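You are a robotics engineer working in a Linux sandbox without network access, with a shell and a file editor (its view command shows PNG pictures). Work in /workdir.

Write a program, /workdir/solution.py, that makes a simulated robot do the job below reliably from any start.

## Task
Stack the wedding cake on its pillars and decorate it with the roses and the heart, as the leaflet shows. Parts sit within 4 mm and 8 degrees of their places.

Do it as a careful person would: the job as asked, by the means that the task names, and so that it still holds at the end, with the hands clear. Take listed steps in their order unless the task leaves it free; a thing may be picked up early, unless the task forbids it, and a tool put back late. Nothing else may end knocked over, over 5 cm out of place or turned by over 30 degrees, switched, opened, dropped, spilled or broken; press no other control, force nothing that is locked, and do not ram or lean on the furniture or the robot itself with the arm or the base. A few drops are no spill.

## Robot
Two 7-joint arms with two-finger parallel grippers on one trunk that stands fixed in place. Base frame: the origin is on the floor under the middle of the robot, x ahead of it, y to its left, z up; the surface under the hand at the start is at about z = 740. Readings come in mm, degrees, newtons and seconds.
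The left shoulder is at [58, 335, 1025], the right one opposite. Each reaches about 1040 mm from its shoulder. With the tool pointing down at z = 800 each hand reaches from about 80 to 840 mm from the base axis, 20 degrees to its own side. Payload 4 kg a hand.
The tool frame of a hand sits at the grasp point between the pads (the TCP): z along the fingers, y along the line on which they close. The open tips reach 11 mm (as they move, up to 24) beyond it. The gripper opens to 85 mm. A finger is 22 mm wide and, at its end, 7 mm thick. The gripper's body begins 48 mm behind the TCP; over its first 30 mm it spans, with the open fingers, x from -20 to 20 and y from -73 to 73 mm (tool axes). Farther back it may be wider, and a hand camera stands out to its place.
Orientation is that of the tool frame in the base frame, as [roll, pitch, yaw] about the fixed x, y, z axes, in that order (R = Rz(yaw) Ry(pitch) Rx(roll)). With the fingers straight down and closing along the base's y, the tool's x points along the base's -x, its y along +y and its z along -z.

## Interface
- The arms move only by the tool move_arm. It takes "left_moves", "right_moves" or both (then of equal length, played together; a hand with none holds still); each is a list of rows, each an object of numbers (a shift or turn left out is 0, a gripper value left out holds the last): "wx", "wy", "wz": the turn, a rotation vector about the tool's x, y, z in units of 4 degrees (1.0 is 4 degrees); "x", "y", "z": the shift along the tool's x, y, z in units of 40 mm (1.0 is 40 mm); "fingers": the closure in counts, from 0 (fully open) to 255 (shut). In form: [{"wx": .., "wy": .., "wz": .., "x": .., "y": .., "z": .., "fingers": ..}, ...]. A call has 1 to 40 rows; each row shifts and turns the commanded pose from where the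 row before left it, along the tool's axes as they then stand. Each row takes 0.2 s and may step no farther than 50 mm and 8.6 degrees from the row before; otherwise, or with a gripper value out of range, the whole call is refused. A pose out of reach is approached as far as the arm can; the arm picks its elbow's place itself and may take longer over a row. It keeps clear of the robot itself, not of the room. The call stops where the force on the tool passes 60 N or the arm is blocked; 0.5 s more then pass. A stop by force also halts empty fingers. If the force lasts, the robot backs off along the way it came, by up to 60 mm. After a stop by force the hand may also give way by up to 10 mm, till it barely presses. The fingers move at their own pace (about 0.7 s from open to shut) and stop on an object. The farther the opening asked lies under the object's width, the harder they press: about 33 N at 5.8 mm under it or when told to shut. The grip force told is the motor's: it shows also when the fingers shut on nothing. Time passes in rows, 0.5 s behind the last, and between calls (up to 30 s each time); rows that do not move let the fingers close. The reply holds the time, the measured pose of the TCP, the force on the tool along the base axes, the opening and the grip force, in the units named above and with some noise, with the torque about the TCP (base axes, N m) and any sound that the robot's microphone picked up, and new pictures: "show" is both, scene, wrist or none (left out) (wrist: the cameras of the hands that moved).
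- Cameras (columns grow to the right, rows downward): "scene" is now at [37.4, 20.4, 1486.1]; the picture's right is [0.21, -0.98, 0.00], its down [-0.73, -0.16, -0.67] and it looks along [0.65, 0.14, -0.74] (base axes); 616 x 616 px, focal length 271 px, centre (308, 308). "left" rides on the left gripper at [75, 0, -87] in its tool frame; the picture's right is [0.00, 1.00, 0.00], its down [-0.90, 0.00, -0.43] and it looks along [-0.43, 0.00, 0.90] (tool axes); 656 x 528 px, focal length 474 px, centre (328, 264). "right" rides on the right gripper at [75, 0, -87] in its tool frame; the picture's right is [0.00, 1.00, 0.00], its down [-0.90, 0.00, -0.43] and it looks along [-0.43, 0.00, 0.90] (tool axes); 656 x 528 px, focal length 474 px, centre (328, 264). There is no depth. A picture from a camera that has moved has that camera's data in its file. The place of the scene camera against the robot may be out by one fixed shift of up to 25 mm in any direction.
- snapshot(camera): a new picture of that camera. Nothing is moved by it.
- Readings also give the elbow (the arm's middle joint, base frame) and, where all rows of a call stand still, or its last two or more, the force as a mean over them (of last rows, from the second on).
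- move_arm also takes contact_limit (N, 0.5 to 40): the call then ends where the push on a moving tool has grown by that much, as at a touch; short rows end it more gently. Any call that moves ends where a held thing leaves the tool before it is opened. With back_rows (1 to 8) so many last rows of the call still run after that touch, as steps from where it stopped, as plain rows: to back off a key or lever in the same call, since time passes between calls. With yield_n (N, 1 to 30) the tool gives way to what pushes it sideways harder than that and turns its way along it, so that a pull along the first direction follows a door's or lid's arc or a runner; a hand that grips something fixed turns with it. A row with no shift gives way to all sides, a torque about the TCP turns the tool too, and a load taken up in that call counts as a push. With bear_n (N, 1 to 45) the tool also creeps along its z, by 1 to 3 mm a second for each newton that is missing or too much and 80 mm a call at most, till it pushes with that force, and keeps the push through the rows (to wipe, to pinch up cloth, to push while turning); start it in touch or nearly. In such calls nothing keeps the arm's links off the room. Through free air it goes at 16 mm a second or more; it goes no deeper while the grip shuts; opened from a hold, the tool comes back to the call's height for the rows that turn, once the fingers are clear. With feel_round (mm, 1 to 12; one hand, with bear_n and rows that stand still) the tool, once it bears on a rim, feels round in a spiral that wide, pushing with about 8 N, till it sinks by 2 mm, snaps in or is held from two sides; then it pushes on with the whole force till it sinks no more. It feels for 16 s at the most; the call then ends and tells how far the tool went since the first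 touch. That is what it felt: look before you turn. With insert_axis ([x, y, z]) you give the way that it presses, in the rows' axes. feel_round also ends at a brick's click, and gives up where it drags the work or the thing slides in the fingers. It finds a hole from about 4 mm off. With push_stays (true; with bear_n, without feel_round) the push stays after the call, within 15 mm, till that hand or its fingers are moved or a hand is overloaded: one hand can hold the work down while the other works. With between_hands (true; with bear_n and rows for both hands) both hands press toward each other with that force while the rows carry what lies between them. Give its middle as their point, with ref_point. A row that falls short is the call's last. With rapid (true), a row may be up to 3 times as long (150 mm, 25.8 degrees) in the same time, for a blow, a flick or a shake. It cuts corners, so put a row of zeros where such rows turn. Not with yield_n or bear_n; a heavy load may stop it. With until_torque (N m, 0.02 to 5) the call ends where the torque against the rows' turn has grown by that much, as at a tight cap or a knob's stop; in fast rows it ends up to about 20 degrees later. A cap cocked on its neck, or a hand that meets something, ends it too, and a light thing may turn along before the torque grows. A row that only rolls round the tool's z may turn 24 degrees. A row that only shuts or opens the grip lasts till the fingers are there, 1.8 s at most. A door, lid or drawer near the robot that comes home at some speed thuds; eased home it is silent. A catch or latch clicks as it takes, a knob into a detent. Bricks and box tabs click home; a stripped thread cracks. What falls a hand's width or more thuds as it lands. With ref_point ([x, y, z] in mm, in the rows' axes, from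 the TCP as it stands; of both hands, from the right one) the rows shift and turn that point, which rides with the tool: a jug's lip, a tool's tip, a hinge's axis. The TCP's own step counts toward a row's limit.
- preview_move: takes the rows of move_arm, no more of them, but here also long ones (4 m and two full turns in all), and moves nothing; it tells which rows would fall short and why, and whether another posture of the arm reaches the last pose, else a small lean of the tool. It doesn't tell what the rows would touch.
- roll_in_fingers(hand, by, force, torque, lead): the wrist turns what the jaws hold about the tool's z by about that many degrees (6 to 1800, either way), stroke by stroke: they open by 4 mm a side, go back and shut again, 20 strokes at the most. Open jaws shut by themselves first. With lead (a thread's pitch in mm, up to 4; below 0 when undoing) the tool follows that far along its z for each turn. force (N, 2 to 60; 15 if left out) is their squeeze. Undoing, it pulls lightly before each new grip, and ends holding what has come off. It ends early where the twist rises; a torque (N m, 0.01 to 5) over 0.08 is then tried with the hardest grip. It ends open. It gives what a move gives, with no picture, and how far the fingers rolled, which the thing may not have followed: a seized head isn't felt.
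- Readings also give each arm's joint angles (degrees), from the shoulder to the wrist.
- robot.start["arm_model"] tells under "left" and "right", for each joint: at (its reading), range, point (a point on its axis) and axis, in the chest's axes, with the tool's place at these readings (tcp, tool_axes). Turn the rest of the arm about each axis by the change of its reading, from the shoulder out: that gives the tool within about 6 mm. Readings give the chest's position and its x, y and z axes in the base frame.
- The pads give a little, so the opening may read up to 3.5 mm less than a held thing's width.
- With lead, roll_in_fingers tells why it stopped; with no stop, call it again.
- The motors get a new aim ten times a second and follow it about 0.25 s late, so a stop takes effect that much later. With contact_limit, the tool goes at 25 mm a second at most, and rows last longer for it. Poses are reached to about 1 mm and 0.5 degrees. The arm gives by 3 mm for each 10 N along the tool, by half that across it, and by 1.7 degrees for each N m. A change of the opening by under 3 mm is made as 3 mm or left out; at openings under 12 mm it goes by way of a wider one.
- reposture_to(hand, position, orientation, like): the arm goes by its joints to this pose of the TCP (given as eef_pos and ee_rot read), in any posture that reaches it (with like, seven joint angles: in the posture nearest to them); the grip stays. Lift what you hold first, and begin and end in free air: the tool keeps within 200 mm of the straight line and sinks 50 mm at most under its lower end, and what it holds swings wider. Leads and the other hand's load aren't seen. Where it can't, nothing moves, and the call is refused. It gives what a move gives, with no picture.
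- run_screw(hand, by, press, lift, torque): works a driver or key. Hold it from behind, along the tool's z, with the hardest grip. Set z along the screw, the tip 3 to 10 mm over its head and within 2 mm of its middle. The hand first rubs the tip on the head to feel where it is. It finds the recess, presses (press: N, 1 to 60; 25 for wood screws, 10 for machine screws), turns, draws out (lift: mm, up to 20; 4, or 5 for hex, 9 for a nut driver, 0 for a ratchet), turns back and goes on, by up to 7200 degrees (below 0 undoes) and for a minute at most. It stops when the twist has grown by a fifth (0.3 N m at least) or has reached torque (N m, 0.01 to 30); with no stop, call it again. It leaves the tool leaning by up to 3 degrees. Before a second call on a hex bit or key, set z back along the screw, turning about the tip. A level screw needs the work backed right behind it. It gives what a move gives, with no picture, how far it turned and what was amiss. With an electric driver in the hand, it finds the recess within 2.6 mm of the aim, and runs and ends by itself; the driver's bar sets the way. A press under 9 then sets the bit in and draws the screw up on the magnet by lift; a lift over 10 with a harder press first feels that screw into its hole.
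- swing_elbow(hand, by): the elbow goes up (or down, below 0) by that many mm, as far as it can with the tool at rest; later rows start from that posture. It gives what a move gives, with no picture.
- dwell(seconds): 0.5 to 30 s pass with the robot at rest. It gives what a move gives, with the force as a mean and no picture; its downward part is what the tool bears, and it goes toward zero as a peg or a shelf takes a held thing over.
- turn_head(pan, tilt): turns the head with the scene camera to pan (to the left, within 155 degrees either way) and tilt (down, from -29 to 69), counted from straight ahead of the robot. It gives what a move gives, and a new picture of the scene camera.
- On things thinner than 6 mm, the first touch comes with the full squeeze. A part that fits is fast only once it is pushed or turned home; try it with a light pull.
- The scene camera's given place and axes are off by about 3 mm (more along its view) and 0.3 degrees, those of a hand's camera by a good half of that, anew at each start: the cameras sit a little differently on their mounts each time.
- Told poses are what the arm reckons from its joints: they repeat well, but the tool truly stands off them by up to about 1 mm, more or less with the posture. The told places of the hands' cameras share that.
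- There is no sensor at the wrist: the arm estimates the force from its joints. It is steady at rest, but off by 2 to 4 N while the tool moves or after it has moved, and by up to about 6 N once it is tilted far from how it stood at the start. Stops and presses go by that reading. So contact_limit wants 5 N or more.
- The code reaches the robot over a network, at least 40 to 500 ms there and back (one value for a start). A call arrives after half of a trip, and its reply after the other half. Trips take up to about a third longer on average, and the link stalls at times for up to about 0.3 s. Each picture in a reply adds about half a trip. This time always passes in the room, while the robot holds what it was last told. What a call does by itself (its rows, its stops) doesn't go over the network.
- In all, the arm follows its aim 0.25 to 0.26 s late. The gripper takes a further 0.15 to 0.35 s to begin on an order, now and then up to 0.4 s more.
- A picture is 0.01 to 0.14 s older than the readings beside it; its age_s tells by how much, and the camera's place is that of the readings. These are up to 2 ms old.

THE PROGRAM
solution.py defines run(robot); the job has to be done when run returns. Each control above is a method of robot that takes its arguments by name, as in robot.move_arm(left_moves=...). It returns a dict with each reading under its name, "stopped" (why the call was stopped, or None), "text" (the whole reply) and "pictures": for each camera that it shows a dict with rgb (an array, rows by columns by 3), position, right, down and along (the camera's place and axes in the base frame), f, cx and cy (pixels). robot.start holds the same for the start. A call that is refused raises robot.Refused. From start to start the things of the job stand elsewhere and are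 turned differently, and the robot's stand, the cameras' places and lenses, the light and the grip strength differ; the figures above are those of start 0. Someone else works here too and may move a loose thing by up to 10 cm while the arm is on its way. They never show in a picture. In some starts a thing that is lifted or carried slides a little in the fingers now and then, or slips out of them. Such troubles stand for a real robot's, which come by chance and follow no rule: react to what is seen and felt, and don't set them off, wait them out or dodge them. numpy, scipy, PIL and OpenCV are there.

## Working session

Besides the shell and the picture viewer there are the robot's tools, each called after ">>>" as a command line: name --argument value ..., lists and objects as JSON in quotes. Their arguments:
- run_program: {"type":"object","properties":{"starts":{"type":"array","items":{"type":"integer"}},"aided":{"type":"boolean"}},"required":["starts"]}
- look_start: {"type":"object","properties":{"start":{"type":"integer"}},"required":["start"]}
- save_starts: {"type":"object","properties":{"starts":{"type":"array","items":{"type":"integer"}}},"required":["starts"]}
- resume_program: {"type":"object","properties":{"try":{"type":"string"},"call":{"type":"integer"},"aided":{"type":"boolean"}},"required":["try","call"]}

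Start 0 reads:
t: 0.0
left_eef_pos: [415.1, 199.1, 1089.0]
left_ee_rot: [-179.9, 0.0, -179.9]
left_force: [0.0, 0.0, 0.0]
left_moment: [0.0, 0.0, 0.0]
left_grip_width: 85.3
left_gripper_force: 0.0
left_joint angles: [-27.6, 19.3, -65.9, 87.1, 17.6, 85.0, 141.3]
left_elbow: [174.0, 400.0, 1423.9]
right_eef_pos: [422.4, -181.7, 1100.1]
right_ee_rot: [-180.0, 0.1, -180.0]
right_force: [0.0, 0.0, 0.0]
right_moment: [0.0, 0.0, 0.0]
right_grip_width: 85.3
right_gripper_force: 0.0
right_joint angles: [-18.9, 18.3, -57.0, 83.2, 15.3, 86.6, 142.3]
right_elbow: [178.1, -379.0, 1426.1]
chest position: [-0.0, 0.0, 1024.9]
chest axes: [[1.0, 0.0, 0.0], [0.0, 1.0, 0.0], [0.0, 0.0, 1.0]]
head pan, tilt: [12.3, 48.0]
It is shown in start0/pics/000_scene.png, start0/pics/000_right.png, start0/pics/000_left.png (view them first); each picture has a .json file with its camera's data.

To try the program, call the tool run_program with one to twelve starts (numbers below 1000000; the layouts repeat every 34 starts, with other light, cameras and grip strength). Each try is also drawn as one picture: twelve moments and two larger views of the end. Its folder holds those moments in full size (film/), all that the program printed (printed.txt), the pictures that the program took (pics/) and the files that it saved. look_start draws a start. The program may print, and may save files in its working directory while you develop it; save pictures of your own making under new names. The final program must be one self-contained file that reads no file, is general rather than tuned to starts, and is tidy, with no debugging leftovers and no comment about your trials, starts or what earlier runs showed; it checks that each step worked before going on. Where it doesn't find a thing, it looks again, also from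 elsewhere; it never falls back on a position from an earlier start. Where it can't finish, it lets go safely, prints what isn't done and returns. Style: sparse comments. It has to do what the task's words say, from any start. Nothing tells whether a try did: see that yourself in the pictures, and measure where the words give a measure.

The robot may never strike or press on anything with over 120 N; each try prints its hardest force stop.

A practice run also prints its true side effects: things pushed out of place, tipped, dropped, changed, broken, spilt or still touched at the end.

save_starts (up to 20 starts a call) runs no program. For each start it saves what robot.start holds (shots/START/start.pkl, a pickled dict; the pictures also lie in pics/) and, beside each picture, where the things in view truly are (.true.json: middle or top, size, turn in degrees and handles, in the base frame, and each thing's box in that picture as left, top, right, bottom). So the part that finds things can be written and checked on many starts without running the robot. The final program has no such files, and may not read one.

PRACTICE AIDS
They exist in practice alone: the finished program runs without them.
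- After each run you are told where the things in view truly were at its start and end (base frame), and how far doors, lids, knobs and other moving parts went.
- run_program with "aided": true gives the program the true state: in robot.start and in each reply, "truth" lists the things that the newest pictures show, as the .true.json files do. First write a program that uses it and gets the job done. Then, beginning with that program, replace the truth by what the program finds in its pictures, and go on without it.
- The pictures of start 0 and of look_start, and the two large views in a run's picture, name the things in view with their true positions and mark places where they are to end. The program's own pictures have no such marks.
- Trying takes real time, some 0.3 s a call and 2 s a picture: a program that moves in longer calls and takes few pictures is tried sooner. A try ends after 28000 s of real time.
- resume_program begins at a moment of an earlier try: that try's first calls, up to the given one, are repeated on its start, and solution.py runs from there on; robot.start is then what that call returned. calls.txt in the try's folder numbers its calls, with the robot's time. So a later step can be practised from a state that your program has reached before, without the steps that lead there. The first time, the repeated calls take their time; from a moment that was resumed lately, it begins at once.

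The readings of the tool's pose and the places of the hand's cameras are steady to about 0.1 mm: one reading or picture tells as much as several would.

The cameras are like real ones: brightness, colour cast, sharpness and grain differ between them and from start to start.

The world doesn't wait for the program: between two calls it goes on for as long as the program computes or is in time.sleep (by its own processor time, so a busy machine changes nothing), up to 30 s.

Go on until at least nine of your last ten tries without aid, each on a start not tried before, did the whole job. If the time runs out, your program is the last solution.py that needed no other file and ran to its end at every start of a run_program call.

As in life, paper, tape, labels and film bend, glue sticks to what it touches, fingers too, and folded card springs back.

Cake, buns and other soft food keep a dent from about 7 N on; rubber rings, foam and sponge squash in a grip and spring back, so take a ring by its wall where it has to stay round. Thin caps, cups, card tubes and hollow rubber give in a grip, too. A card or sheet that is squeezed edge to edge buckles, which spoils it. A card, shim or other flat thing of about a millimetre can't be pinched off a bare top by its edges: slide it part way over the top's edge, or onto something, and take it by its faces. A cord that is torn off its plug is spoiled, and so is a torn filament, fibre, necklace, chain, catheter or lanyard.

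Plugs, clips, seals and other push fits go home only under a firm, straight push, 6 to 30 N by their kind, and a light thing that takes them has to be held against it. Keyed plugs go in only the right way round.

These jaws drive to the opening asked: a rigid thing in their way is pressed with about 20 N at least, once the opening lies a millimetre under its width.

```bash
cd /workdir; ls -laR . | head -50; cat start0/pics/*.json; nproc; free -g; python3 -c "import cv2, scipy, numpy; print(cv2.__version__, scipy.__version__, numpy.__version__)"
```

```text
.:
total 16
drwxr-xr-x  4 agent agent 4096 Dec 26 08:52 .
drwxr-xr-x 22 root  root  4096 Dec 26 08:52 ..
drwxr-xr-x  2 agent agent 4096 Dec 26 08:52 pics
drwxr-xr-x  3 agent agent 4096 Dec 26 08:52 start0

./pics:
total 8
drwxr-xr-x 2 agent agent 4096 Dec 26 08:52 .
drwxr-xr-x 4 agent agent 4096 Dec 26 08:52 ..

./start0:
total 12
drwxr-xr-x 3 agent agent 4096 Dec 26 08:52 .
drwxr-xr-x 4 agent agent 4096 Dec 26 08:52 ..
drwxr-xr-x 2 agent agent 4096 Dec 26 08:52 pics

./start0/pics:
total 1316
drwxr-xr-x 2 agent agent   4096 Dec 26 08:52 .
drwxr-xr-x 3 agent agent   4096 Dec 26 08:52 ..
-rw-r--r-- 1 agent agent    195 Jan  1  1970 000_left.json
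-rw-r--r-- 1 agent agent 442194 Jan  1  1970 000_left.png
-rw-r--r-- 1 agent agent    194 Jan  1  1970 000_right.json
-rw-r--r-- 1 agent agent 405576 Jan  1  1970 000_right.png
-rw-r--r-- 1 agent agent    194 Jan  1  1970 000_scene.json
-rw-r--r-- 1 agent agent 472843 Jan  1  1970 000_scene.png
{"position": [340.1, 198.8, 1176.5], "right": [-0.0025, 1.0, -0.0016], "down": [0.9021, 0.0029, 0.4316], "along": [0.4316, -0.0004, -0.9021], "f": 474.4, "cx": 328.0, "cy": 264.0, "age_s": 0.049}{"position": [347.9, -182.9, 1187.5], "right": [0.0002, 1.0, 0.0003], "down": [0.9021, -0.0003, 0.4317], "along": [0.4317, 0.0002, -0.9021], "f": 474.4, "cx": 328.0, "cy": 264.0, "age_s": 0.036}{"position": [37.4, 20.4, 1486.1], "right": [0.2135, -0.9769, 0.0], "down": [-0.7256, -0.1586, -0.6696], "along": [0.6541, 0.1429, -0.7427], "f": 270.8, "cx": 308.0, "cy": 308.0, "age_s": 0.035}2
               total        used        free      shared  buff/cache   available
Mem:               3           0           3           0           0           3
Swap:              0           0           0
4.12.0 1.16.1 2.3.5
```

View /workdir/start0/pics/000_scene.png

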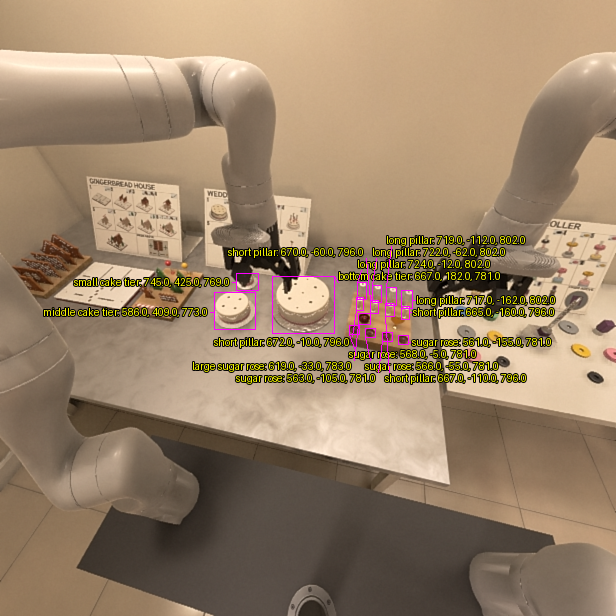

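View /workdir/start0/pics/000_right.png

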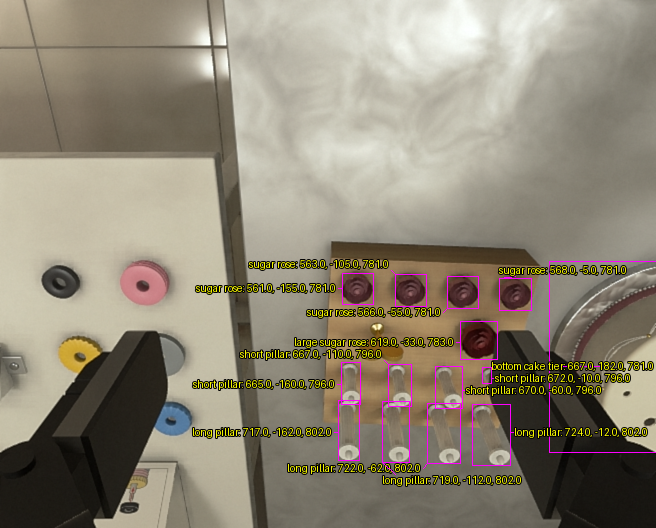

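View /workdir/start0/pics/000_left.png

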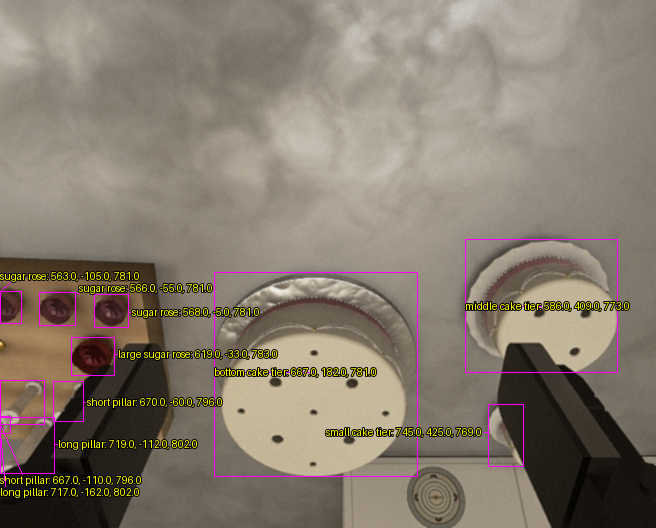

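>>> save_starts --starts '[0,1,2,3,4,5,6,7,8,9,10,11,12,13,14,15,16,17,18,19]'

```text
shots/0: start.pkl, pics/000_scene.true.json, pics/000_right.true.json, pics/000_left.true.json
shots/1: start.pkl, pics/000_scene.true.json, pics/000_right.true.json, pics/000_left.true.json
shots/2: start.pkl, pics/000_scene.true.json, pics/000_right.true.json, pics/000_left.true.json
shots/3: start.pkl, pics/000_scene.true.json, pics/000_right.true.json, pics/000_left.true.json
shots/4: start.pkl, pics/000_scene.true.json, pics/000_right.true.json, pics/000_left.true.json
shots/5: start.pkl, pics/000_scene.true.json, pics/000_right.true.json, pics/000_left.true.json
shots/6: start.pkl, pics/000_scene.true.json, pics/000_right.true.json, pics/000_left.true.json
shots/7: start.pkl, pics/000_scene.true.json, pics/000_right.true.json, pics/000_left.true.json
shots/8: start.pkl, pics/000_scene.true.json, pics/000_right.true.json, pics/000_left.true.json
shots/9: start.pkl, pics/000_scene.true.json, pics/000_right.true.json, pics/000_left.true.json
shots/10: start.pkl, pics/000_scene.true.json, pics/000_right.true.json, pics/000_left.true.json
shots/11: start.pkl, pics/000_scene.true.json, pics/000_right.true.json, pics/000_left.true.json
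shots/12: start.pkl, pics/000_scene.true.json, pics/000_right.true.json, pics/000_left.true.json
shots/13: start.pkl, pics/000_scene.true.json, pics/000_right.true.json, pics/000_left.true.json
shots/14: start.pkl, pics/000_scene.true.json, pics/000_right.true.json, pics/000_left.true.json
shots/15: start.pkl, pics/000_scene.true.json, pics/000_right.true.json, pics/000_left.true.json
shots/16: start.pkl, pics/000_scene.true.json, pics/000_right.true.json, pics/000_left.true.json
shots/17: start.pkl, pics/000_scene.true.json, pics/000_right.true.json, pics/000_left.true.json
shots/18: start.pkl, pics/000_scene.true.json, pics/000_right.true.json, pics/000_left.true.json
shots/19: start.pkl, pics/000_scene.true.json, pics/000_right.true.json, pics/000_left.true.json
```

>>> look_start --start 1

```text
t: 0.0
left_eef_pos: [504.2, 202.4, 1038.1]
left_ee_rot: [-180.0, 0.0, 180.0]
left_force: [0.0, 0.0, 0.0]
left_moment: [0.0, 0.0, 0.0]
left_grip_width: 85.2
left_gripper_force: 0.1
left_joint angles: [-15.4, 30.2, -52.4, 79.6, 23.8, 81.6, 143.4]
left_elbow: [257.8, 393.1, 1391.0]
right_eef_pos: [428.4, -164.7, 1076.0]
right_ee_rot: [180.0, 0.0, -179.9]
right_force: [0.0, 0.0, 0.0]
right_moment: [0.0, 0.0, 0.0]
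right_grip_width: 85.2
right_gripper_force: 0.1
right_joint angles: [-8.7, 17.9, -45.0, 85.1, 12.6, 82.2, 143.5]
right_elbow: [182.1, -356.2, 1427.2]
chest position: [-0.1, -0.1, 1024.7]
chest axes: [[1.0, 0.0004, 0.0], [-0.0004, 1.0, 0.0], [0.0, 0.0, 1.0]]
head pan, tilt: [7.6, 44.5]
pictures: runs/002_start1/pics/000_scene.png, runs/002_start1/pics/000_right.png, runs/002_start1/pics/000_left.png
```

```bash
cd /workdir; cat shots/0/pics/000_scene.true.json; echo; cat shots/0/pics/000_right.true.json; echo; python3 -c "
import pickle
d=pickle.load(open('shots/0/start.pkl','rb'))
for k,v in d.items():
    if k=='pictures':
        for c,p in v.items(): print(c,{a:(b if a!='rgb' else b.shape) for a,b in p.items()})
    else: print(k,v)
"
```

```text
{"time_s": 0.0, "things": [{"name": "bottom cake tier", "centre": [667.0, 182.0, 781.0], "size": [224.0, 224.0, 82.0], "yaw": -91.0, "tilt": 0, "foot_top_z": [740.0, 822.0], "box": [272, 276, 334, 333]}, {"name": "middle cake tier", "centre": [586.0, 409.0, 773.0], "size": [143.0, 143.0, 66.0], "yaw": -91.0, "tilt": 0, "foot_top_z": [740.0, 806.0], "box": [214, 292, 255, 329]}, {"name": "small cake tier", "centre": [745.0, 425.0, 769.0], "size": [81.0, 81.0, 59.0], "yaw": -95.0, "tilt": 0, "foot_top_z": [740.0, 799.0], "box": [236, 273, 258, 290]}, {"name": "long pillar", "centre": [724.0, -12.0, 802.0], "size": [20.0, 20.0, 105.0], "yaw": -93.0, "tilt": 0, "foot_top_z": [750.0, 855.0], "box": [357, 282, 366, 299]}, {"name": "short pillar", "centre": [672.0, -10.0, 796.0], "size": [17.0, 17.0, 77.0], "yaw": -93.0, "tilt": 0, "foot_top_z": [758.0, 835.0], "box": [356, 297, 363, 310]}, {"name": "sugar rose", "centre": [568.0, -5.0, 781.0], "size": [27.0, 27.0, 46.0], "yaw": -93.0, "tilt": 0, "foot_top_z": [758.0, 804.0], "box":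 [349, 325, 359, 334]}, {"name": "long pillar", "centre": [722.0, -62.0, 802.0], "size": [20.0, 20.0, 105.0], "yaw": -93.0, "tilt": 0, "foot_top_z": [750.0, 855.0], "box": [372, 285, 381, 302]}, {"name": "short pillar", "centre": [670.0, -60.0, 796.0], "size": [17.0, 17.0, 77.0], "yaw": -93.0, "tilt": 0, "foot_top_z": [758.0, 835.0], "box": [370, 300, 378, 313]}, {"name": "sugar rose", "centre": [566.0, -55.0, 781.0], "size": [27.0, 27.0, 46.0], "yaw": -93.0, "tilt": 0, "foot_top_z": [758.0, 804.0], "box": [365, 328, 375, 337]}, {"name": "long pillar", "centre": [719.0, -112.0, 802.0], "size": [20.0, 20.0, 105.0], "yaw": -93.0, "tilt": 0, "foot_top_z": [750.0, 855.0], "box": [386, 287, 396, 305]}, {"name": "short pillar", "centre": [667.0, -110.0, 796.0], "size": [17.0, 17.0, 77.0], "yaw": -93.0, "tilt": 0, "foot_top_z": [758.0, 835.0], "box": [385, 303, 394, 316]}, {"name": "sugar rose", "centre": [563.0, -105.0, 781.0], "size": [27.0, 27.0, 46.0], "yaw": -93.0, "tilt": 0, "foot_top_z": [758.0, 804.0], "box": [382, 332, 392, 341]}, {"name": "long pillar", "centre": [717.0, -162.0, 802.0], "size": [20.0, 20.0, 105.0], "yaw": -93.0, "tilt": 0, "foot_top_z": [750.0, 855.0], "box": [401, 290, 412, 308]}, {"name": "short pillar", "centre": [665.0, -160.0, 796.0], "size": [17.0, 17.0, 77.0], "yaw": -93.0, "tilt": 0, "foot_top_z": [758.0, 835.0], "box": [401, 306, 409, 319]}, {"name": "sugar rose", "centre": [561.0, -155.0, 781.0], "size": [27.0, 27.0, 46.0], "yaw": -93.0, "tilt": 0, "foot_top_z": [758.0, 804.0], "box": [398, 335, 408, 344]}, {"name": "large sugar rose", "centre": [619.0, -33.0, 783.0], "size": [35.0, 35.0, 50.0], "yaw": -93.0, "tilt": 0, "foot_top_z": [758.0, 808.0], "box": [358, 313, 370, 324]}]}
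{"time_s": 0.0, "things": [{"name": "bottom cake tier", "centre": [667.0, 182.0, 781.0], "size": [224.0, 224.0, 82.0], "yaw": -91.0, "tilt": 0, "foot_top_z": [740.0, 822.0], "box": [549, 261, 656, 452]}, {"name": "middle cake tier", "centre": [586.0, 409.0, 773.0], "size": [143.0, 143.0, 66.0], "yaw": -91.0, "tilt": 0, "foot_top_z": [740.0, 806.0]}, {"name": "small cake tier", "centre": [745.0, 425.0, 769.0], "size": [81.0, 81.0, 59.0], "yaw": -95.0, "tilt": 0, "foot_top_z": [740.0, 799.0]}, {"name": "long pillar", "centre": [724.0, -12.0, 802.0], "size": [20.0, 20.0, 105.0], "yaw": -93.0, "tilt": 0, "foot_top_z": [750.0, 855.0], "box": [472, 404, 510, 465]}, {"name": "short pillar", "centre": [672.0, -10.0, 796.0], "size": [17.0, 17.0, 77.0], "yaw": -93.0, "tilt": 0, "foot_top_z": [758.0, 835.0], "box": [482, 367, 491, 383]}, {"name": "sugar rose", "centre": [568.0, -5.0, 781.0], "size": [27.0, 27.0, 46.0], "yaw": -93.0, "tilt": 0, "foot_top_z": [758.0, 804.0], "box": [499, 278, 531, 310]}, {"name": "long pillar", "centre": [722.0, -62.0, 802.0], "size": [20.0, 20.0, 105.0], "yaw": -93.0, "tilt": 0, "foot_top_z": [750.0, 855.0], "box": [427, 403, 460, 463]}, {"name": "short pillar", "centre": [670.0, -60.0, 796.0], "size": [17.0, 17.0, 77.0], "yaw": -93.0, "tilt": 0, "foot_top_z": [758.0, 835.0], "box": [435, 366, 462, 408]}, {"name": "sugar rose", "centre": [566.0, -55.0, 781.0], "size": [27.0, 27.0, 46.0], "yaw": -93.0, "tilt": 0, "foot_top_z": [758.0, 804.0], "box": [447, 276, 478, 308]}, {"name": "long pillar", "centre": [719.0, -112.0, 802.0], "size": [20.0, 20.0, 105.0], "yaw": -93.0, "tilt": 0, "foot_top_z": [750.0, 855.0], "box": [382, 401, 409, 462]}, {"name": "short pillar", "centre": [667.0, -110.0, 796.0], "size": [17.0, 17.0, 77.0], "yaw": -93.0, "tilt": 0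, "foot_top_z": [758.0, 835.0], "box": [388, 364, 411, 406]}, {"name": "sugar rose", "centre": [563.0, -105.0, 781.0], "size": [27.0, 27.0, 46.0], "yaw": -93.0, "tilt": 0, "foot_top_z": [758.0, 804.0], "box": [395, 274, 426, 306]}, {"name": "long pillar", "centre": [717.0, -162.0, 802.0], "size": [20.0, 20.0, 105.0], "yaw": -93.0, "tilt": 0, "foot_top_z": [750.0, 855.0], "box": [338, 400, 359, 460]}, {"name": "short pillar", "centre": [665.0, -160.0, 796.0], "size": [17.0, 17.0, 77.0], "yaw": -93.0, "tilt": 0, "foot_top_z": [758.0, 835.0], "box": [341, 362, 360, 404]}, {"name": "sugar rose", "centre": [561.0, -155.0, 781.0], "size": [27.0, 27.0, 46.0], "yaw": -93.0, "tilt": 0, "foot_top_z": [758.0, 804.0], "box": [342, 273, 373, 304]}, {"name": "large sugar rose", "centre": [619.0, -33.0, 783.0], "size": [35.0, 35.0, 50.0], "yaw": -93.0, "tilt": 0, "foot_top_z": [758.0, 808.0], "box": [460, 321, 497, 359]}]}
stopped None
text t: 0.0
left_eef_pos: [415.1, 199.1, 1089.0]
left_ee_rot: [-179.9, 0.0, -179.9]
left_force: [0.0, 0.0, 0.0]
left_moment: [0.0, 0.0, 0.0]
left_grip_width: 85.3
left_gripper_force: 0.0
left_joint angles: [-27.6, 19.3, -65.9, 87.1, 17.6, 85.0, 141.3]
left_elbow: [174.0, 400.0, 1423.9]
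right_eef_pos: [422.4, -181.7, 1100.1]
right_ee_rot: [-180.0, 0.1, -180.0]
right_force: [0.0, 0.0, 0.0]
right_moment: [0.0, 0.0, 0.0]
right_grip_width: 85.3
right_gripper_force: 0.0
right_joint angles: [-18.9, 18.3, -57.0, 83.2, 15.3, 86.6, 142.3]
right_elbow: [178.1, -379.0, 1426.1]
chest position: [-0.0, 0.0, 1024.9]
chest axes: [[1.0, 0.0, 0.0], [0.0, 1.0, 0.0], [0.0, 0.0, 1.0]]
head pan, tilt: [12.3, 48.0]
t 0.0
left_eef_pos [415.1, 199.1, 1089.0]
left_ee_rot [-179.9, 0.0, -179.9]
left_force [0.0, 0.0, 0.0]
left_moment [0.0, 0.0, 0.0]
left_grip_width 85.3
left_gripper_force 0.0
left_joint angles [-27.6, 19.3, -65.9, 87.1, 17.6, 85.0, 141.3]
left_elbow [174.0, 400.0, 1423.9]
right_eef_pos [422.4, -181.7, 1100.1]
right_ee_rot [-180.0, 0.1, -180.0]
right_force [0.0, 0.0, 0.0]
right_moment [0.0, 0.0, 0.0]
right_grip_width 85.3
right_gripper_force 0.0
right_joint angles [-18.9, 18.3, -57.0, 83.2, 15.3, 86.6, 142.3]
right_elbow [178.1, -379.0, 1426.1]
chest position [-0.0, 0.0, 1024.9]
chest axes [[1.0, 0.0, 0.0], [0.0, 1.0, 0.0], [0.0, 0.0, 1.0]]
head pan, tilt [12.3, 48.0]
scene {'position': array([  37.4,   20.4, 1486.1]), 'right': array([ 0.2135, -0.9769,  0.    ]), 'down': array([-0.7256, -0.1586, -0.6696]), 'along': array([ 0.6541,  0.1429, -0.7427]), 'f': 270.8, 'cx': 308.0, 'cy': 308.0, 'age_s': 0.035, 'rgb': (616, 616, 3)}
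right {'position': array([ 347.9, -182.9, 1187.5]), 'right': array([2.e-04, 1.e+00, 3.e-04]), 'down': array([ 9.021e-01, -3.000e-04,  4.317e-01]), 'along': array([ 4.317e-01,  2.000e-04, -9.021e-01]), 'f': 474.4, 'cx': 328.0, 'cy': 264.0, 'age_s': 0.036, 'rgb': (528, 656, 3)}
left {'position': array([ 340.1,  198.8, 1176.5]), 'right': array([-0.0025,  1.    , -0.0016]), 'down': array([0.9021, 0.0029, 0.4316]), 'along': array([ 4.316e-01, -4.000e-04, -9.021e-01]), 'f': 474.4, 'cx': 328.0, 'cy': 264.0, 'age_s': 0.049, 'rgb': (528, 656, 3)}
arm_model {'left': {'at': [-27.61, 19.28, -65.89, 87.09, 17.59, 84.95, 141.26], 'range': [[-175.0, 175.0], [-126.0, 126.0], [-175.0, 175.0], [2.0, 145.0], [-175.0, 175.0], [-117.0, 117.0], [-175.0, 175.0]], 'point': [[60.0, 330.0, -128.4], [57.5, 334.8, 0.0], [116.1, 372.6, 198.6], [174.0, 399.9, 399.1], [332.6, 265.5, 382.9], [414.9, 199.5, 373.7], [415.0, 199.2, 206.3]], 'axis': [[0.0, 0.0, -1.0], [-0.4634, 0.8862, 0.0], [0.2925, 0.153, 0.9439], [0.5742, 0.7612, -0.3013], [0.7785, -0.6216, -0.0868], [0.624, 0.7814, -0.0003], [0.0008, -0.0009, -1.0]], 'slides': [False, False, False, False, False, False, False], 'tcp': [415.1, 199.1, 64.2], 'tool_axes': [[-1.0, -0.0024, -0.0007], [-0.0024, 1.0, -0.0009], [0.0008, -0.0009, -1.0]]}, 'right': {'at': [-18.85, 18.34, -57.04, 83.18, 15.33, 86.65, 142.28], 'range': [[-175.0, 175.0], [-126.0, 126.0], [-175.0, 175.0], [2.0, 145.0], [-175.0, 175.0], [-117.0, 117.0], [-175.0, 175.0]], 'point': [[60.0, -330.0, -128.4], [58.3, -335.1, 0.0], [118.8, -362.5, 199.7], [177.8, -379.0, 401.1], [338.7, -246.8, 390.8], [422.3, -182.0, 384.8], [422.4, -181.7, 217.3]], 'axis': [[0.0, 0.0, 1.0], [0.3231, 0.9464, 0.0], [-0.2977, 0.1017, -0.9492], [-0.5779, 0.7723, 0.264], [-0.7899, -0.6106, 0.0572], [-0.6116, 0.7912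, 0.0], [-0.001, -0.0008, 1.0]], 'slides': [False, False, False, False, False, False, False], 'tcp': [422.5, -181.6, 75.3], 'tool_axes': [[-1.0, 0.0002, -0.001], [0.0002, 1.0, 0.0008], [0.001, 0.0008, -1.0]]}}
```

View /workdir/runs/002_start1/pics/000_scene.png

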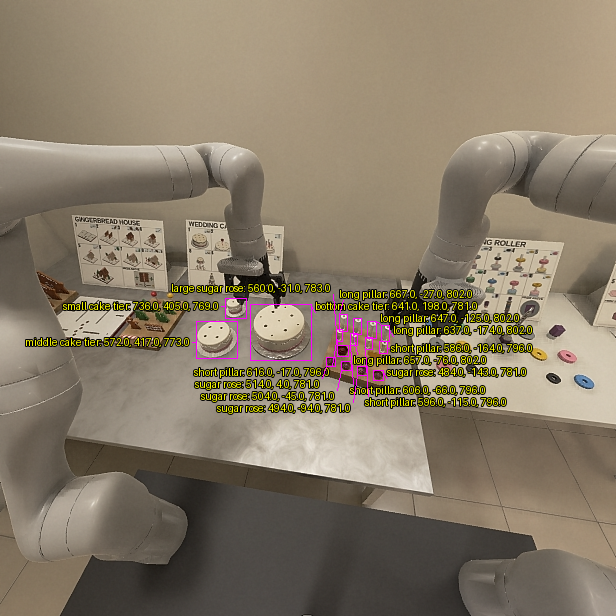

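```bash
cd /workdir; cat > /tmp/sum.py <<'E'
import json,pickle,glob,numpy as np,cv2
ims=[]
for s in range(20):
    T={}
    for c in ['scene','left','right']:
        for t in json.load(open(f'shots/{s}/pics/000_{c}.true.json'))['things']:
            T[(t['name'],tuple(t['centre']))]=t
    d=pickle.load(open(f'shots/{s}/start.pkl','rb'))
    print(s,d['left_eef_pos'],d['right_eef_pos'],d['head pan, tilt'],len(T), d['pictures']['left']['f'],d['pictures']['scene']['f'])
    for k,t in T.items():
        if 'tier' in k[0] or 'large' in k[0] or 'heart' in k[0]: print('    ',k,t['size'],t['yaw'],t['foot_top_z'])
    ims.append(d['pictures']['scene']['rgb'][150:450,100:520,::-1])
cv2.imwrite('/tmp/m.png',np.vstack([np.hstack(ims[i*4:i*4+4]) for i in range(5)]))
E
python3 /tmp/sum.py
```

```text
0 [415.1, 199.1, 1089.0] [422.4, -181.7, 1100.1] [12.3, 48.0] 16 474.4 270.8
     ('bottom cake tier', (667.0, 182.0, 781.0)) [224.0, 224.0, 82.0] -91.0 [740.0, 822.0]
     ('middle cake tier', (586.0, 409.0, 773.0)) [143.0, 143.0, 66.0] -91.0 [740.0, 806.0]
     ('small cake tier', (745.0, 425.0, 769.0)) [81.0, 81.0, 59.0] -95.0 [740.0, 799.0]
     ('large sugar rose', (619.0, -33.0, 783.0)) [35.0, 35.0, 50.0] -93.0 [758.0, 808.0]
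1 [504.2, 202.4, 1038.1] [428.4, -164.7, 1076.0] [7.6, 44.5] 16 474.4 253.6
     ('bottom cake tier', (641.0, 198.0, 781.0)) [224.0, 224.0, 82.0] -97.0 [740.0, 822.0]
     ('middle cake tier', (572.0, 417.0, 773.0)) [143.0, 143.0, 66.0] -88.0 [740.0, 806.0]
     ('small cake tier', (736.0, 405.0, 769.0)) [81.0, 81.0, 59.0] -71.0 [740.0, 799.0]
     ('large sugar rose', (560.0, -31.0, 783.0)) [35.0, 35.0, 50.0] -102.0 [758.0, 808.0]
2 [400.1, 225.5, 1099.9] [503.7, -203.1, 1044.5] [15.2, 48.2] 16 474.4 320.1
     ('bottom cake tier', (616.0, 196.0, 781.0)) [224.0, 224.0, 82.0] -88.0 [740.0, 822.0]
     ('middle cake tier', (579.0, 436.0, 773.0)) [143.0, 143.0, 66.0] -111.0 [740.0, 806.0]
     ('small cake tier', (734.0, 411.0, 769.0)) [81.0, 81.0, 59.0] -79.0 [740.0, 799.0]
     ('large sugar rose', (612.0, -8.0, 783.0)) [35.0, 35.0, 50.0] -97.0 [758.0, 808.0]
3 [438.3, 139.6, 1092.9] [502.6, -207.7, 1019.5] [17.6, 51.3] 16 474.4 297.9
     ('bottom cake tier', (595.0, 176.0, 781.0)) [224.0, 224.0, 82.0] -86.0 [740.0, 822.0]
     ('middle cake tier', (516.0, 426.0, 773.0)) [143.0, 143.0, 66.0] -66.0 [740.0, 806.0]
     ('small cake tier', (698.0, 428.0, 769.0)) [81.0, 81.0, 59.0] -67.0 [740.0, 799.0]
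     ('large sugar rose', (570.0, -36.0, 783.0)) [35.0, 35.0, 50.0] -90.0 [758.0, 808.0]
4 [416.6, 195.0, 1102.2] [510.8, -185.4, 1008.3] [10.6, 54.1] 16 474.4 258.5
     ('bottom cake tier', (663.0, 198.0, 781.0)) [224.0, 224.0, 82.0] -85.0 [740.0, 822.0]
     ('middle cake tier', (525.0, 434.0, 773.0)) [143.0, 143.0, 66.0] -92.0 [740.0, 806.0]
     ('small cake tier', (706.0, 383.0, 769.0)) [81.0, 81.0, 59.0] -97.0 [740.0, 799.0]
     ('large sugar rose', (530.0, -28.0, 783.0)) [35.0, 35.0, 50.0] -111.0 [758.0, 808.0]
5 [496.6, 221.2, 1051.3] [497.7, -217.2, 1049.8] [11.9, 50.1] 16 474.4 287.6
     ('bottom cake tier', (654.0, 169.0, 781.0)) [224.0, 224.0, 82.0] -89.0 [740.0, 822.0]
     ('middle cake tier', (541.0, 410.0, 773.0)) [143.0, 143.0, 66.0] -97.0 [740.0, 806.0]
     ('small cake tier', (714.0, 353.0, 769.0)) [81.0, 81.0, 59.0] -90.0 [740.0, 799.0]
     ('large sugar rose', (558.0, -41.0, 783.0)) [35.0, 35.0, 50.0] -93.0 [758.0, 808.0]
6 [409.2, 210.2, 1110.3] [434.7, -151.5, 1104.5] [18.7, 45.8] 16 474.4 278.1
     ('bottom cake tier', (650.0, 202.0, 781.0)) [224.0, 224.0, 82.0] -87.0 [740.0, 822.0]
     ('middle cake tier', (516.0, 438.0, 773.0)) [143.0, 143.0, 66.0] -111.0 [740.0, 806.0]
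     ('small cake tier', (696.0, 444.0, 769.0)) [81.0, 81.0, 59.0] -110.0 [740.0, 799.0]
     ('large sugar rose', (532.0, -49.0, 783.0)) [35.0, 35.0, 50.0] -99.0 [758.0, 808.0]
7 [434.0, 152.8, 1069.8] [507.5, -194.2, 1029.9] [15.9, 49.8] 16 474.4 233.6
     ('bottom cake tier', (656.0, 177.0, 781.0)) [224.0, 224.0, 82.0] -85.0 [740.0, 822.0]
     ('middle cake tier', (568.0, 445.0, 773.0)) [143.0, 143.0, 66.0] -107.0 [740.0, 806.0]
     ('small cake tier', (719.0, 429.0, 769.0)) [81.0, 81.0, 59.0] -92.0 [740.0, 799.0]
     ('large sugar rose', (594.0, -46.0, 783.0)) [35.0, 35.0, 50.0] -99.0 [758.0, 808.0]
8 [433.1, 154.1, 1112.4] [481.7, -252.9, 1027.6] [10.9, 43.9] 16 474.4 252.7
     ('bottom cake tier', (589.0, 174.0, 781.0)) [224.0, 224.0, 82.0] -92.0 [740.0, 822.0]
     ('middle cake tier', (488.0, 408.0, 773.0)) [143.0, 143.0, 66.0] -72.0 [740.0, 806.0]
     ('small cake tier', (681.0, 369.0, 769.0)) [81.0, 81.0, 59.0] -103.0 [740.0, 799.0]
     ('large sugar rose', (486.0, -29.0, 783.0)) [35.0, 35.0, 50.0] -92.0 [758.0, 808.0]
9 [491.3, 232.1, 1034.0] [517.8, -164.1, 1031.9] [16.0, 41.7] 16 474.4 306.6
     ('bottom cake tier', (652.0, 185.0, 781.0)) [224.0, 224.0, 82.0] -79.0 [740.0, 822.0]
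     ('middle cake tier', (589.0, 445.0, 773.0)) [143.0, 143.0, 66.0] -86.0 [740.0, 806.0]
     ('small cake tier', (738.0, 374.0, 769.0)) [81.0, 81.0, 59.0] -93.0 [740.0, 799.0]
     ('large sugar rose', (609.0, -33.0, 783.0)) [35.0, 35.0, 50.0] -92.0 [758.0, 808.0]
10 [504.5, 204.7, 1030.2] [517.1, -166.9, 1018.4] [15.4, 45.3] 16 474.4 230.1
     ('bottom cake tier', (643.0, 183.0, 781.0)) [224.0, 224.0, 82.0] -85.0 [740.0, 822.0]
     ('middle cake tier', (576.0, 422.0, 773.0)) [143.0, 143.0, 66.0] -98.0 [740.0, 806.0]
     ('small cake tier', (719.0, 443.0, 769.0)) [81.0, 81.0, 59.0] -88.0 [740.0, 799.0]
     ('large sugar rose', (571.0, -62.0, 783.0)) [35.0, 35.0, 50.0] -70.0 [758.0, 808.0]
11 [431.7, 158.0, 1066.3] [431.8, -158.5, 1071.5] [13.8, 50.5] 16 474.4 260.0
     ('bottom cake tier', (603.0, 185.0, 781.0)) [224.0, 224.0, 82.0] -77.0 [740.0, 822.0]
     ('middle cake tier', (541.0, 444.0, 773.0)) [143.0, 143.0, 66.0] -94.0 [740.0, 806.0]
     ('small cake tier', (737.0, 420.0, 769.0)) [81.0, 81.0, 59.0] -88.0 [740.0, 799.0]
     ('large sugar rose', (640.0, -52.0, 783.0)) [35.0, 35.0, 50.0] -103.0 [758.0, 808.0]
12 [443.4, 122.3, 1044.1] [408.5, -211.3, 1101.0] [12.1, 51.7] 16 474.4 254.4
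     ('bottom cake tier', (653.0, 181.0, 781.0)) [224.0, 224.0, 82.0] -85.0 [740.0, 822.0]
     ('middle cake tier', (521.0, 420.0, 773.0)) [143.0, 143.0, 66.0] -100.0 [740.0, 806.0]
     ('small cake tier', (693.0, 363.0, 769.0)) [81.0, 81.0, 59.0] -96.0 [740.0, 799.0]
     ('large sugar rose', (554.0, -40.0, 783.0)) [35.0, 35.0, 50.0] -114.0 [758.0, 808.0]
13 [496.7, 221.1, 1049.4] [501.7, -209.6, 1056.5] [14.6, 48.1] 16 474.4 304.9
     ('bottom cake tier', (587.0, 195.0, 781.0)) [224.0, 224.0, 82.0] -95.0 [740.0, 822.0]
     ('middle cake tier', (540.0, 441.0, 773.0)) [143.0, 143.0, 66.0] -77.0 [740.0, 806.0]
     ('small cake tier', (708.0, 383.0, 769.0)) [81.0, 81.0, 59.0] -105.0 [740.0, 799.0]
     ('large sugar rose', (559.0, -71.0, 783.0)) [35.0, 35.0, 50.0] -71.0 [758.0, 808.0]
14 [436.8, 144.7, 1083.5] [484.0, -247.6, 1018.1] [7.3, 56.6] 16 474.4 260.4
     ('bottom cake tier', (664.0, 180.0, 781.0)) [224.0, 224.0, 82.0] -91.0 [740.0, 822.0]
     ('middle cake tier', (585.0, 425.0, 773.0)) [143.0, 143.0, 66.0] -74.0 [740.0, 806.0]
     ('small cake tier', (740.0, 399.0, 769.0)) [81.0, 81.0, 59.0] -83.0 [740.0, 799.0]
     ('large sugar rose', (608.0, -59.0, 783.0)) [35.0, 35.0, 50.0] -97.0 [758.0, 808.0]
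15 [413.9, 200.4, 1109.7] [413.0, -203.1, 1083.7] [13.9, 52.4] 16 474.4 245.6
     ('bottom cake tier', (678.0, 189.0, 781.0)) [224.0, 224.0, 82.0] -86.0 [740.0, 822.0]
     ('middle cake tier', (526.0, 445.0, 773.0)) [143.0, 143.0, 66.0] -88.0 [740.0, 806.0]
     ('small cake tier', (662.0, 452.0, 769.0)) [81.0, 81.0, 59.0] -100.0 [740.0, 799.0]
     ('large sugar rose', (501.0, -35.0, 783.0)) [35.0, 35.0, 50.0] -101.0 [758.0, 808.0]
16 [430.9, 160.2, 1061.1] [501.4, -209.8, 1053.1] [9.5, 57.7] 16 474.4 285.6
     ('bottom cake tier', (592.0, 196.0, 781.0)) [224.0, 224.0, 82.0] -93.0 [740.0, 822.0]
     ('middle cake tier', (580.0, 445.0, 773.0)) [143.0, 143.0, 66.0] -101.0 [740.0, 806.0]
     ('small cake tier', (730.0, 385.0, 769.0)) [81.0, 81.0, 59.0] -90.0 [740.0, 799.0]
     ('large sugar rose', (450.0, -38.0, 783.0)) [35.0, 35.0, 50.0] -70.0 [758.0, 808.0]
17 [512.2, 182.0, 1031.8] [423.9, -177.9, 1086.9] [13.0, 57.5] 16 474.4 276.3
     ('bottom cake tier', (649.0, 180.0, 781.0)) [224.0, 224.0, 82.0] -84.0 [740.0, 822.0]
     ('middle cake tier', (544.0, 418.0, 773.0)) [143.0, 143.0, 66.0] -109.0 [740.0, 806.0]
     ('small cake tier', (731.0, 432.0, 769.0)) [81.0, 81.0, 59.0] -80.0 [740.0, 799.0]
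     ('large sugar rose', (561.0, -35.0, 783.0)) [35.0, 35.0, 50.0] -85.0 [758.0, 808.0]
18 [428.5, 166.4, 1111.2] [478.1, -257.1, 1038.9] [10.9, 53.4] 16 474.4 255.4
     ('bottom cake tier', (609.0, 189.0, 781.0)) [224.0, 224.0, 82.0] -82.0 [740.0, 822.0]
     ('middle cake tier', (489.0, 416.0, 773.0)) [143.0, 143.0, 66.0] -101.0 [740.0, 806.0]
     ('small cake tier', (667.0, 444.0, 769.0)) [81.0, 81.0, 59.0] -61.0 [740.0, 799.0]
     ('large sugar rose', (500.0, -33.0, 783.0)) [35.0, 35.0, 50.0] -106.0 [758.0, 808.0]
19 [423.8, 178.3, 1083.4] [475.0, -262.9, 1055.4] [16.5, 46.4] 16 474.4 262.6
     ('bottom cake tier', (661.0, 170.0, 781.0)) [224.0, 224.0, 82.0] -87.0 [740.0, 822.0]
     ('middle cake tier', (564.0, 434.0, 773.0)) [143.0, 143.0, 66.0] -89.0 [740.0, 806.0]
     ('small cake tier', (713.0, 400.0, 769.0)) [81.0, 81.0, 59.0] -99.0 [740.0, 799.0]
     ('large sugar rose', (589.0, -59.0, 783.0)) [35.0, 35.0, 50.0] -97.0 [758.0, 808.0]
```

View /tmp/m.png

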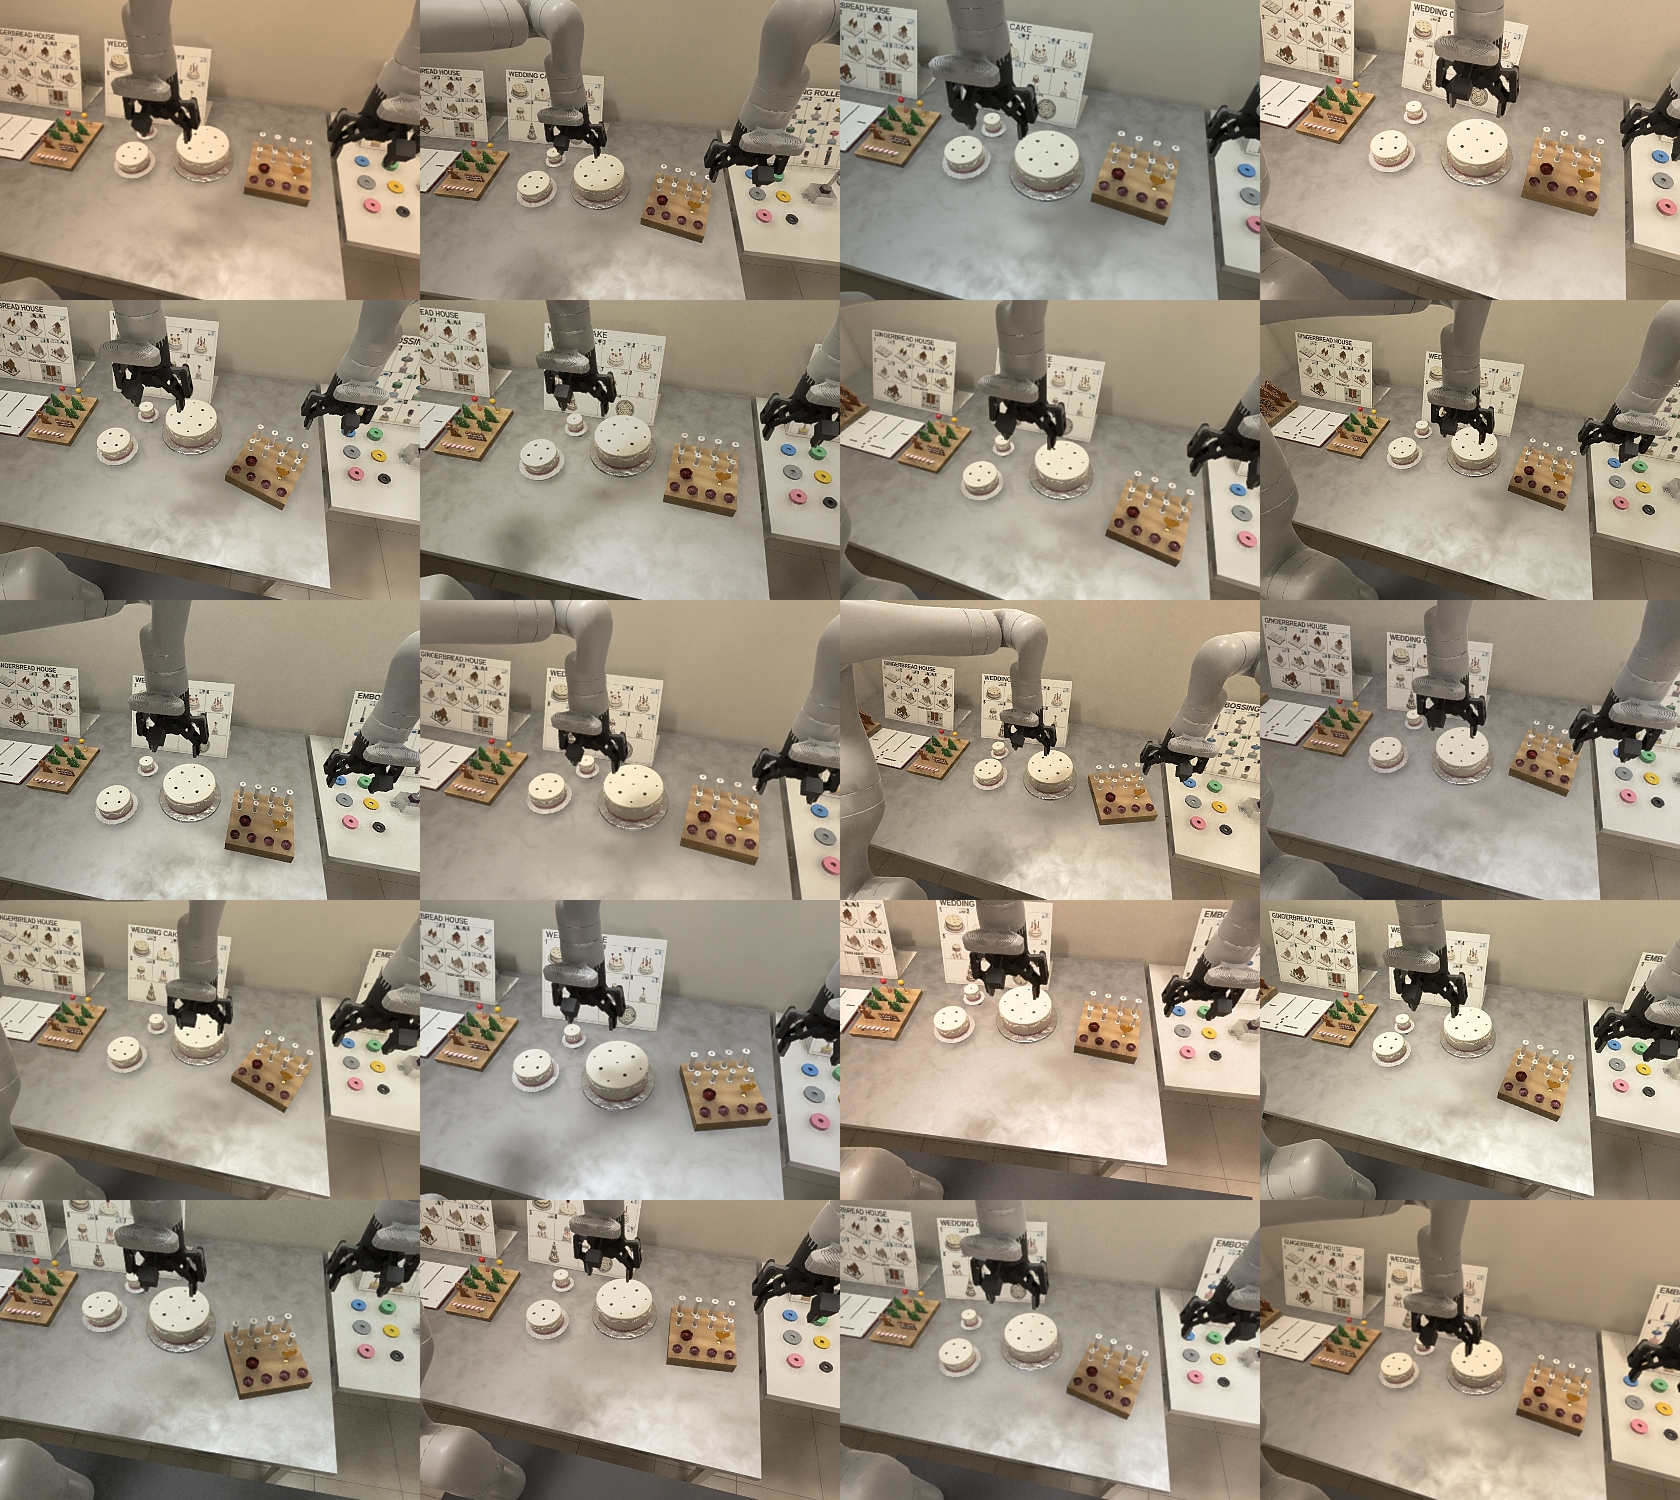

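```bash
mkdir -p /workdir/dev; cd /workdir; cat > dev/base.py <<'E'
import numpy as np, cv2, pickle
from scipy.spatial.transform import Rotation as Rot

def rpy(a): return Rot.from_euler('xyz', a, degrees=True).as_matrix()
def Rz(d): return Rot.from_euler('z', d, degrees=True).as_matrix()
def Ry(d): return Rot.from_euler('y', d, degrees=True).as_matrix()
def Rx(d): return Rot.from_euler('x', d, degrees=True).as_matrix()
DOWN = np.diag([-1.0, 1.0, -1.0])
CAM = np.array([75.0, 0, -87.0])

class Bot:
    def __init__(s, robot):
        s.r = robot; s.last = robot.start; s.n = 0
    def pose(s, h):
        return np.array(s.last[h + '_eef_pos'], float), rpy(s.last[h + '_ee_rot'])
    def rows(s, p0, R0, p, R, step=40.0, turn=7.0):
        rv = Rot.from_matrix(R0.T @ R).as_rotvec(degrees=True)
        n = max(1, int(np.ceil(max(np.linalg.norm(p - p0) / step, np.linalg.norm(rv) / turn))))
        out = []; Rk = R0
        for i in range(n):
            d = Rk.T @ (p - p0) / n / 40; w = rv / n / 4
            out.append(dict(x=float(d[0]), y=float(d[1]), z=float(d[2]), wx=float(w[0]), wy=float(w[1]), wz=float(w[2])))
            Rk = Rk @ Rot.from_rotvec(rv / n, degrees=True).as_matrix()
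        return out
    def go(s, h, p, R=None, step=40.0, turn=7.0, fingers=None, **kw):
        p0, R0 = s.pose(h)
        R = R0 if R is None else R
        rows = s.rows(p0, R0, np.array(p, float), R, step, turn)
        if fingers is not None: rows[0]['fingers'] = fingers
        for i in range(0, len(rows), 40):
            s.last = s.r.move_arm(**{h + '_moves': rows[i:i + 40]}, **kw)
            if s.last['stopped']: break
        p1, R1 = s.pose(h)
        print('go', h, np.round(p, 1), 'err', np.round(p1 - p, 1), np.round(Rot.from_matrix(R1 @ R.T).as_rotvec(degrees=True), 2), 'F', s.last[h + '_force'], 'w', s.last[h + '_grip_width'], s.last[h + '_gripper_force'], s.last['stopped'])
        return s.last
    def grip(s, h, c, n=1):
        s.last = s.r.move_arm(**{h + '_moves': [dict(fingers=c)] * n})
        print('grip', h, c, 'w', s.last[h + '_grip_width'], s.last[h + '_gripper_force'], 'F', s.last[h + '_force'], s.last['stopped'])
    def snap(s, c, name=None):
        r = s.r.snapshot(camera=c)
        pic = r['pictures'][c]
        if name:
            pickle.dump((pic, r.get('truth')), open(name + '.pkl', 'wb'))
            cv2.imwrite(name + '.png', pic['rgb'][:, :, ::-1])
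        return pic
    def look(s, h, target, dist, elev, az=0.0, name=None):
        # camera axis points at target, elev degrees under the horizon, heading az
        R = Rz(az) @ Ry(-(64.4 - elev)) @ DOWN
        ax = R @ np.array([-0.4317, 0, 0.902])
        p = np.array(target, float) - ax * dist - R @ CAM
        s.go(h, p, R)
        return s.snap(h, name)
E
cat dev/base.py > solution.py; cat >> solution.py <<'E'

def run(robot):
    b = Bot(robot)
    print(robot.start.get('truth'))
    b.look('left', [880, 300, 860], 400, 25, name='leaf0')
    print(b.last['text'])
    b.look('left', [880, 300, 860], 280, 25, name='leaf1')
    b.look('right', [640, -80, 790], 260, 64.4, name='rack0')
    b.look('right', [640, -80, 790], 260, 35, name='rack1')
    print(robot.snapshot(camera='scene').keys())
E
```

```text
(no output)
```

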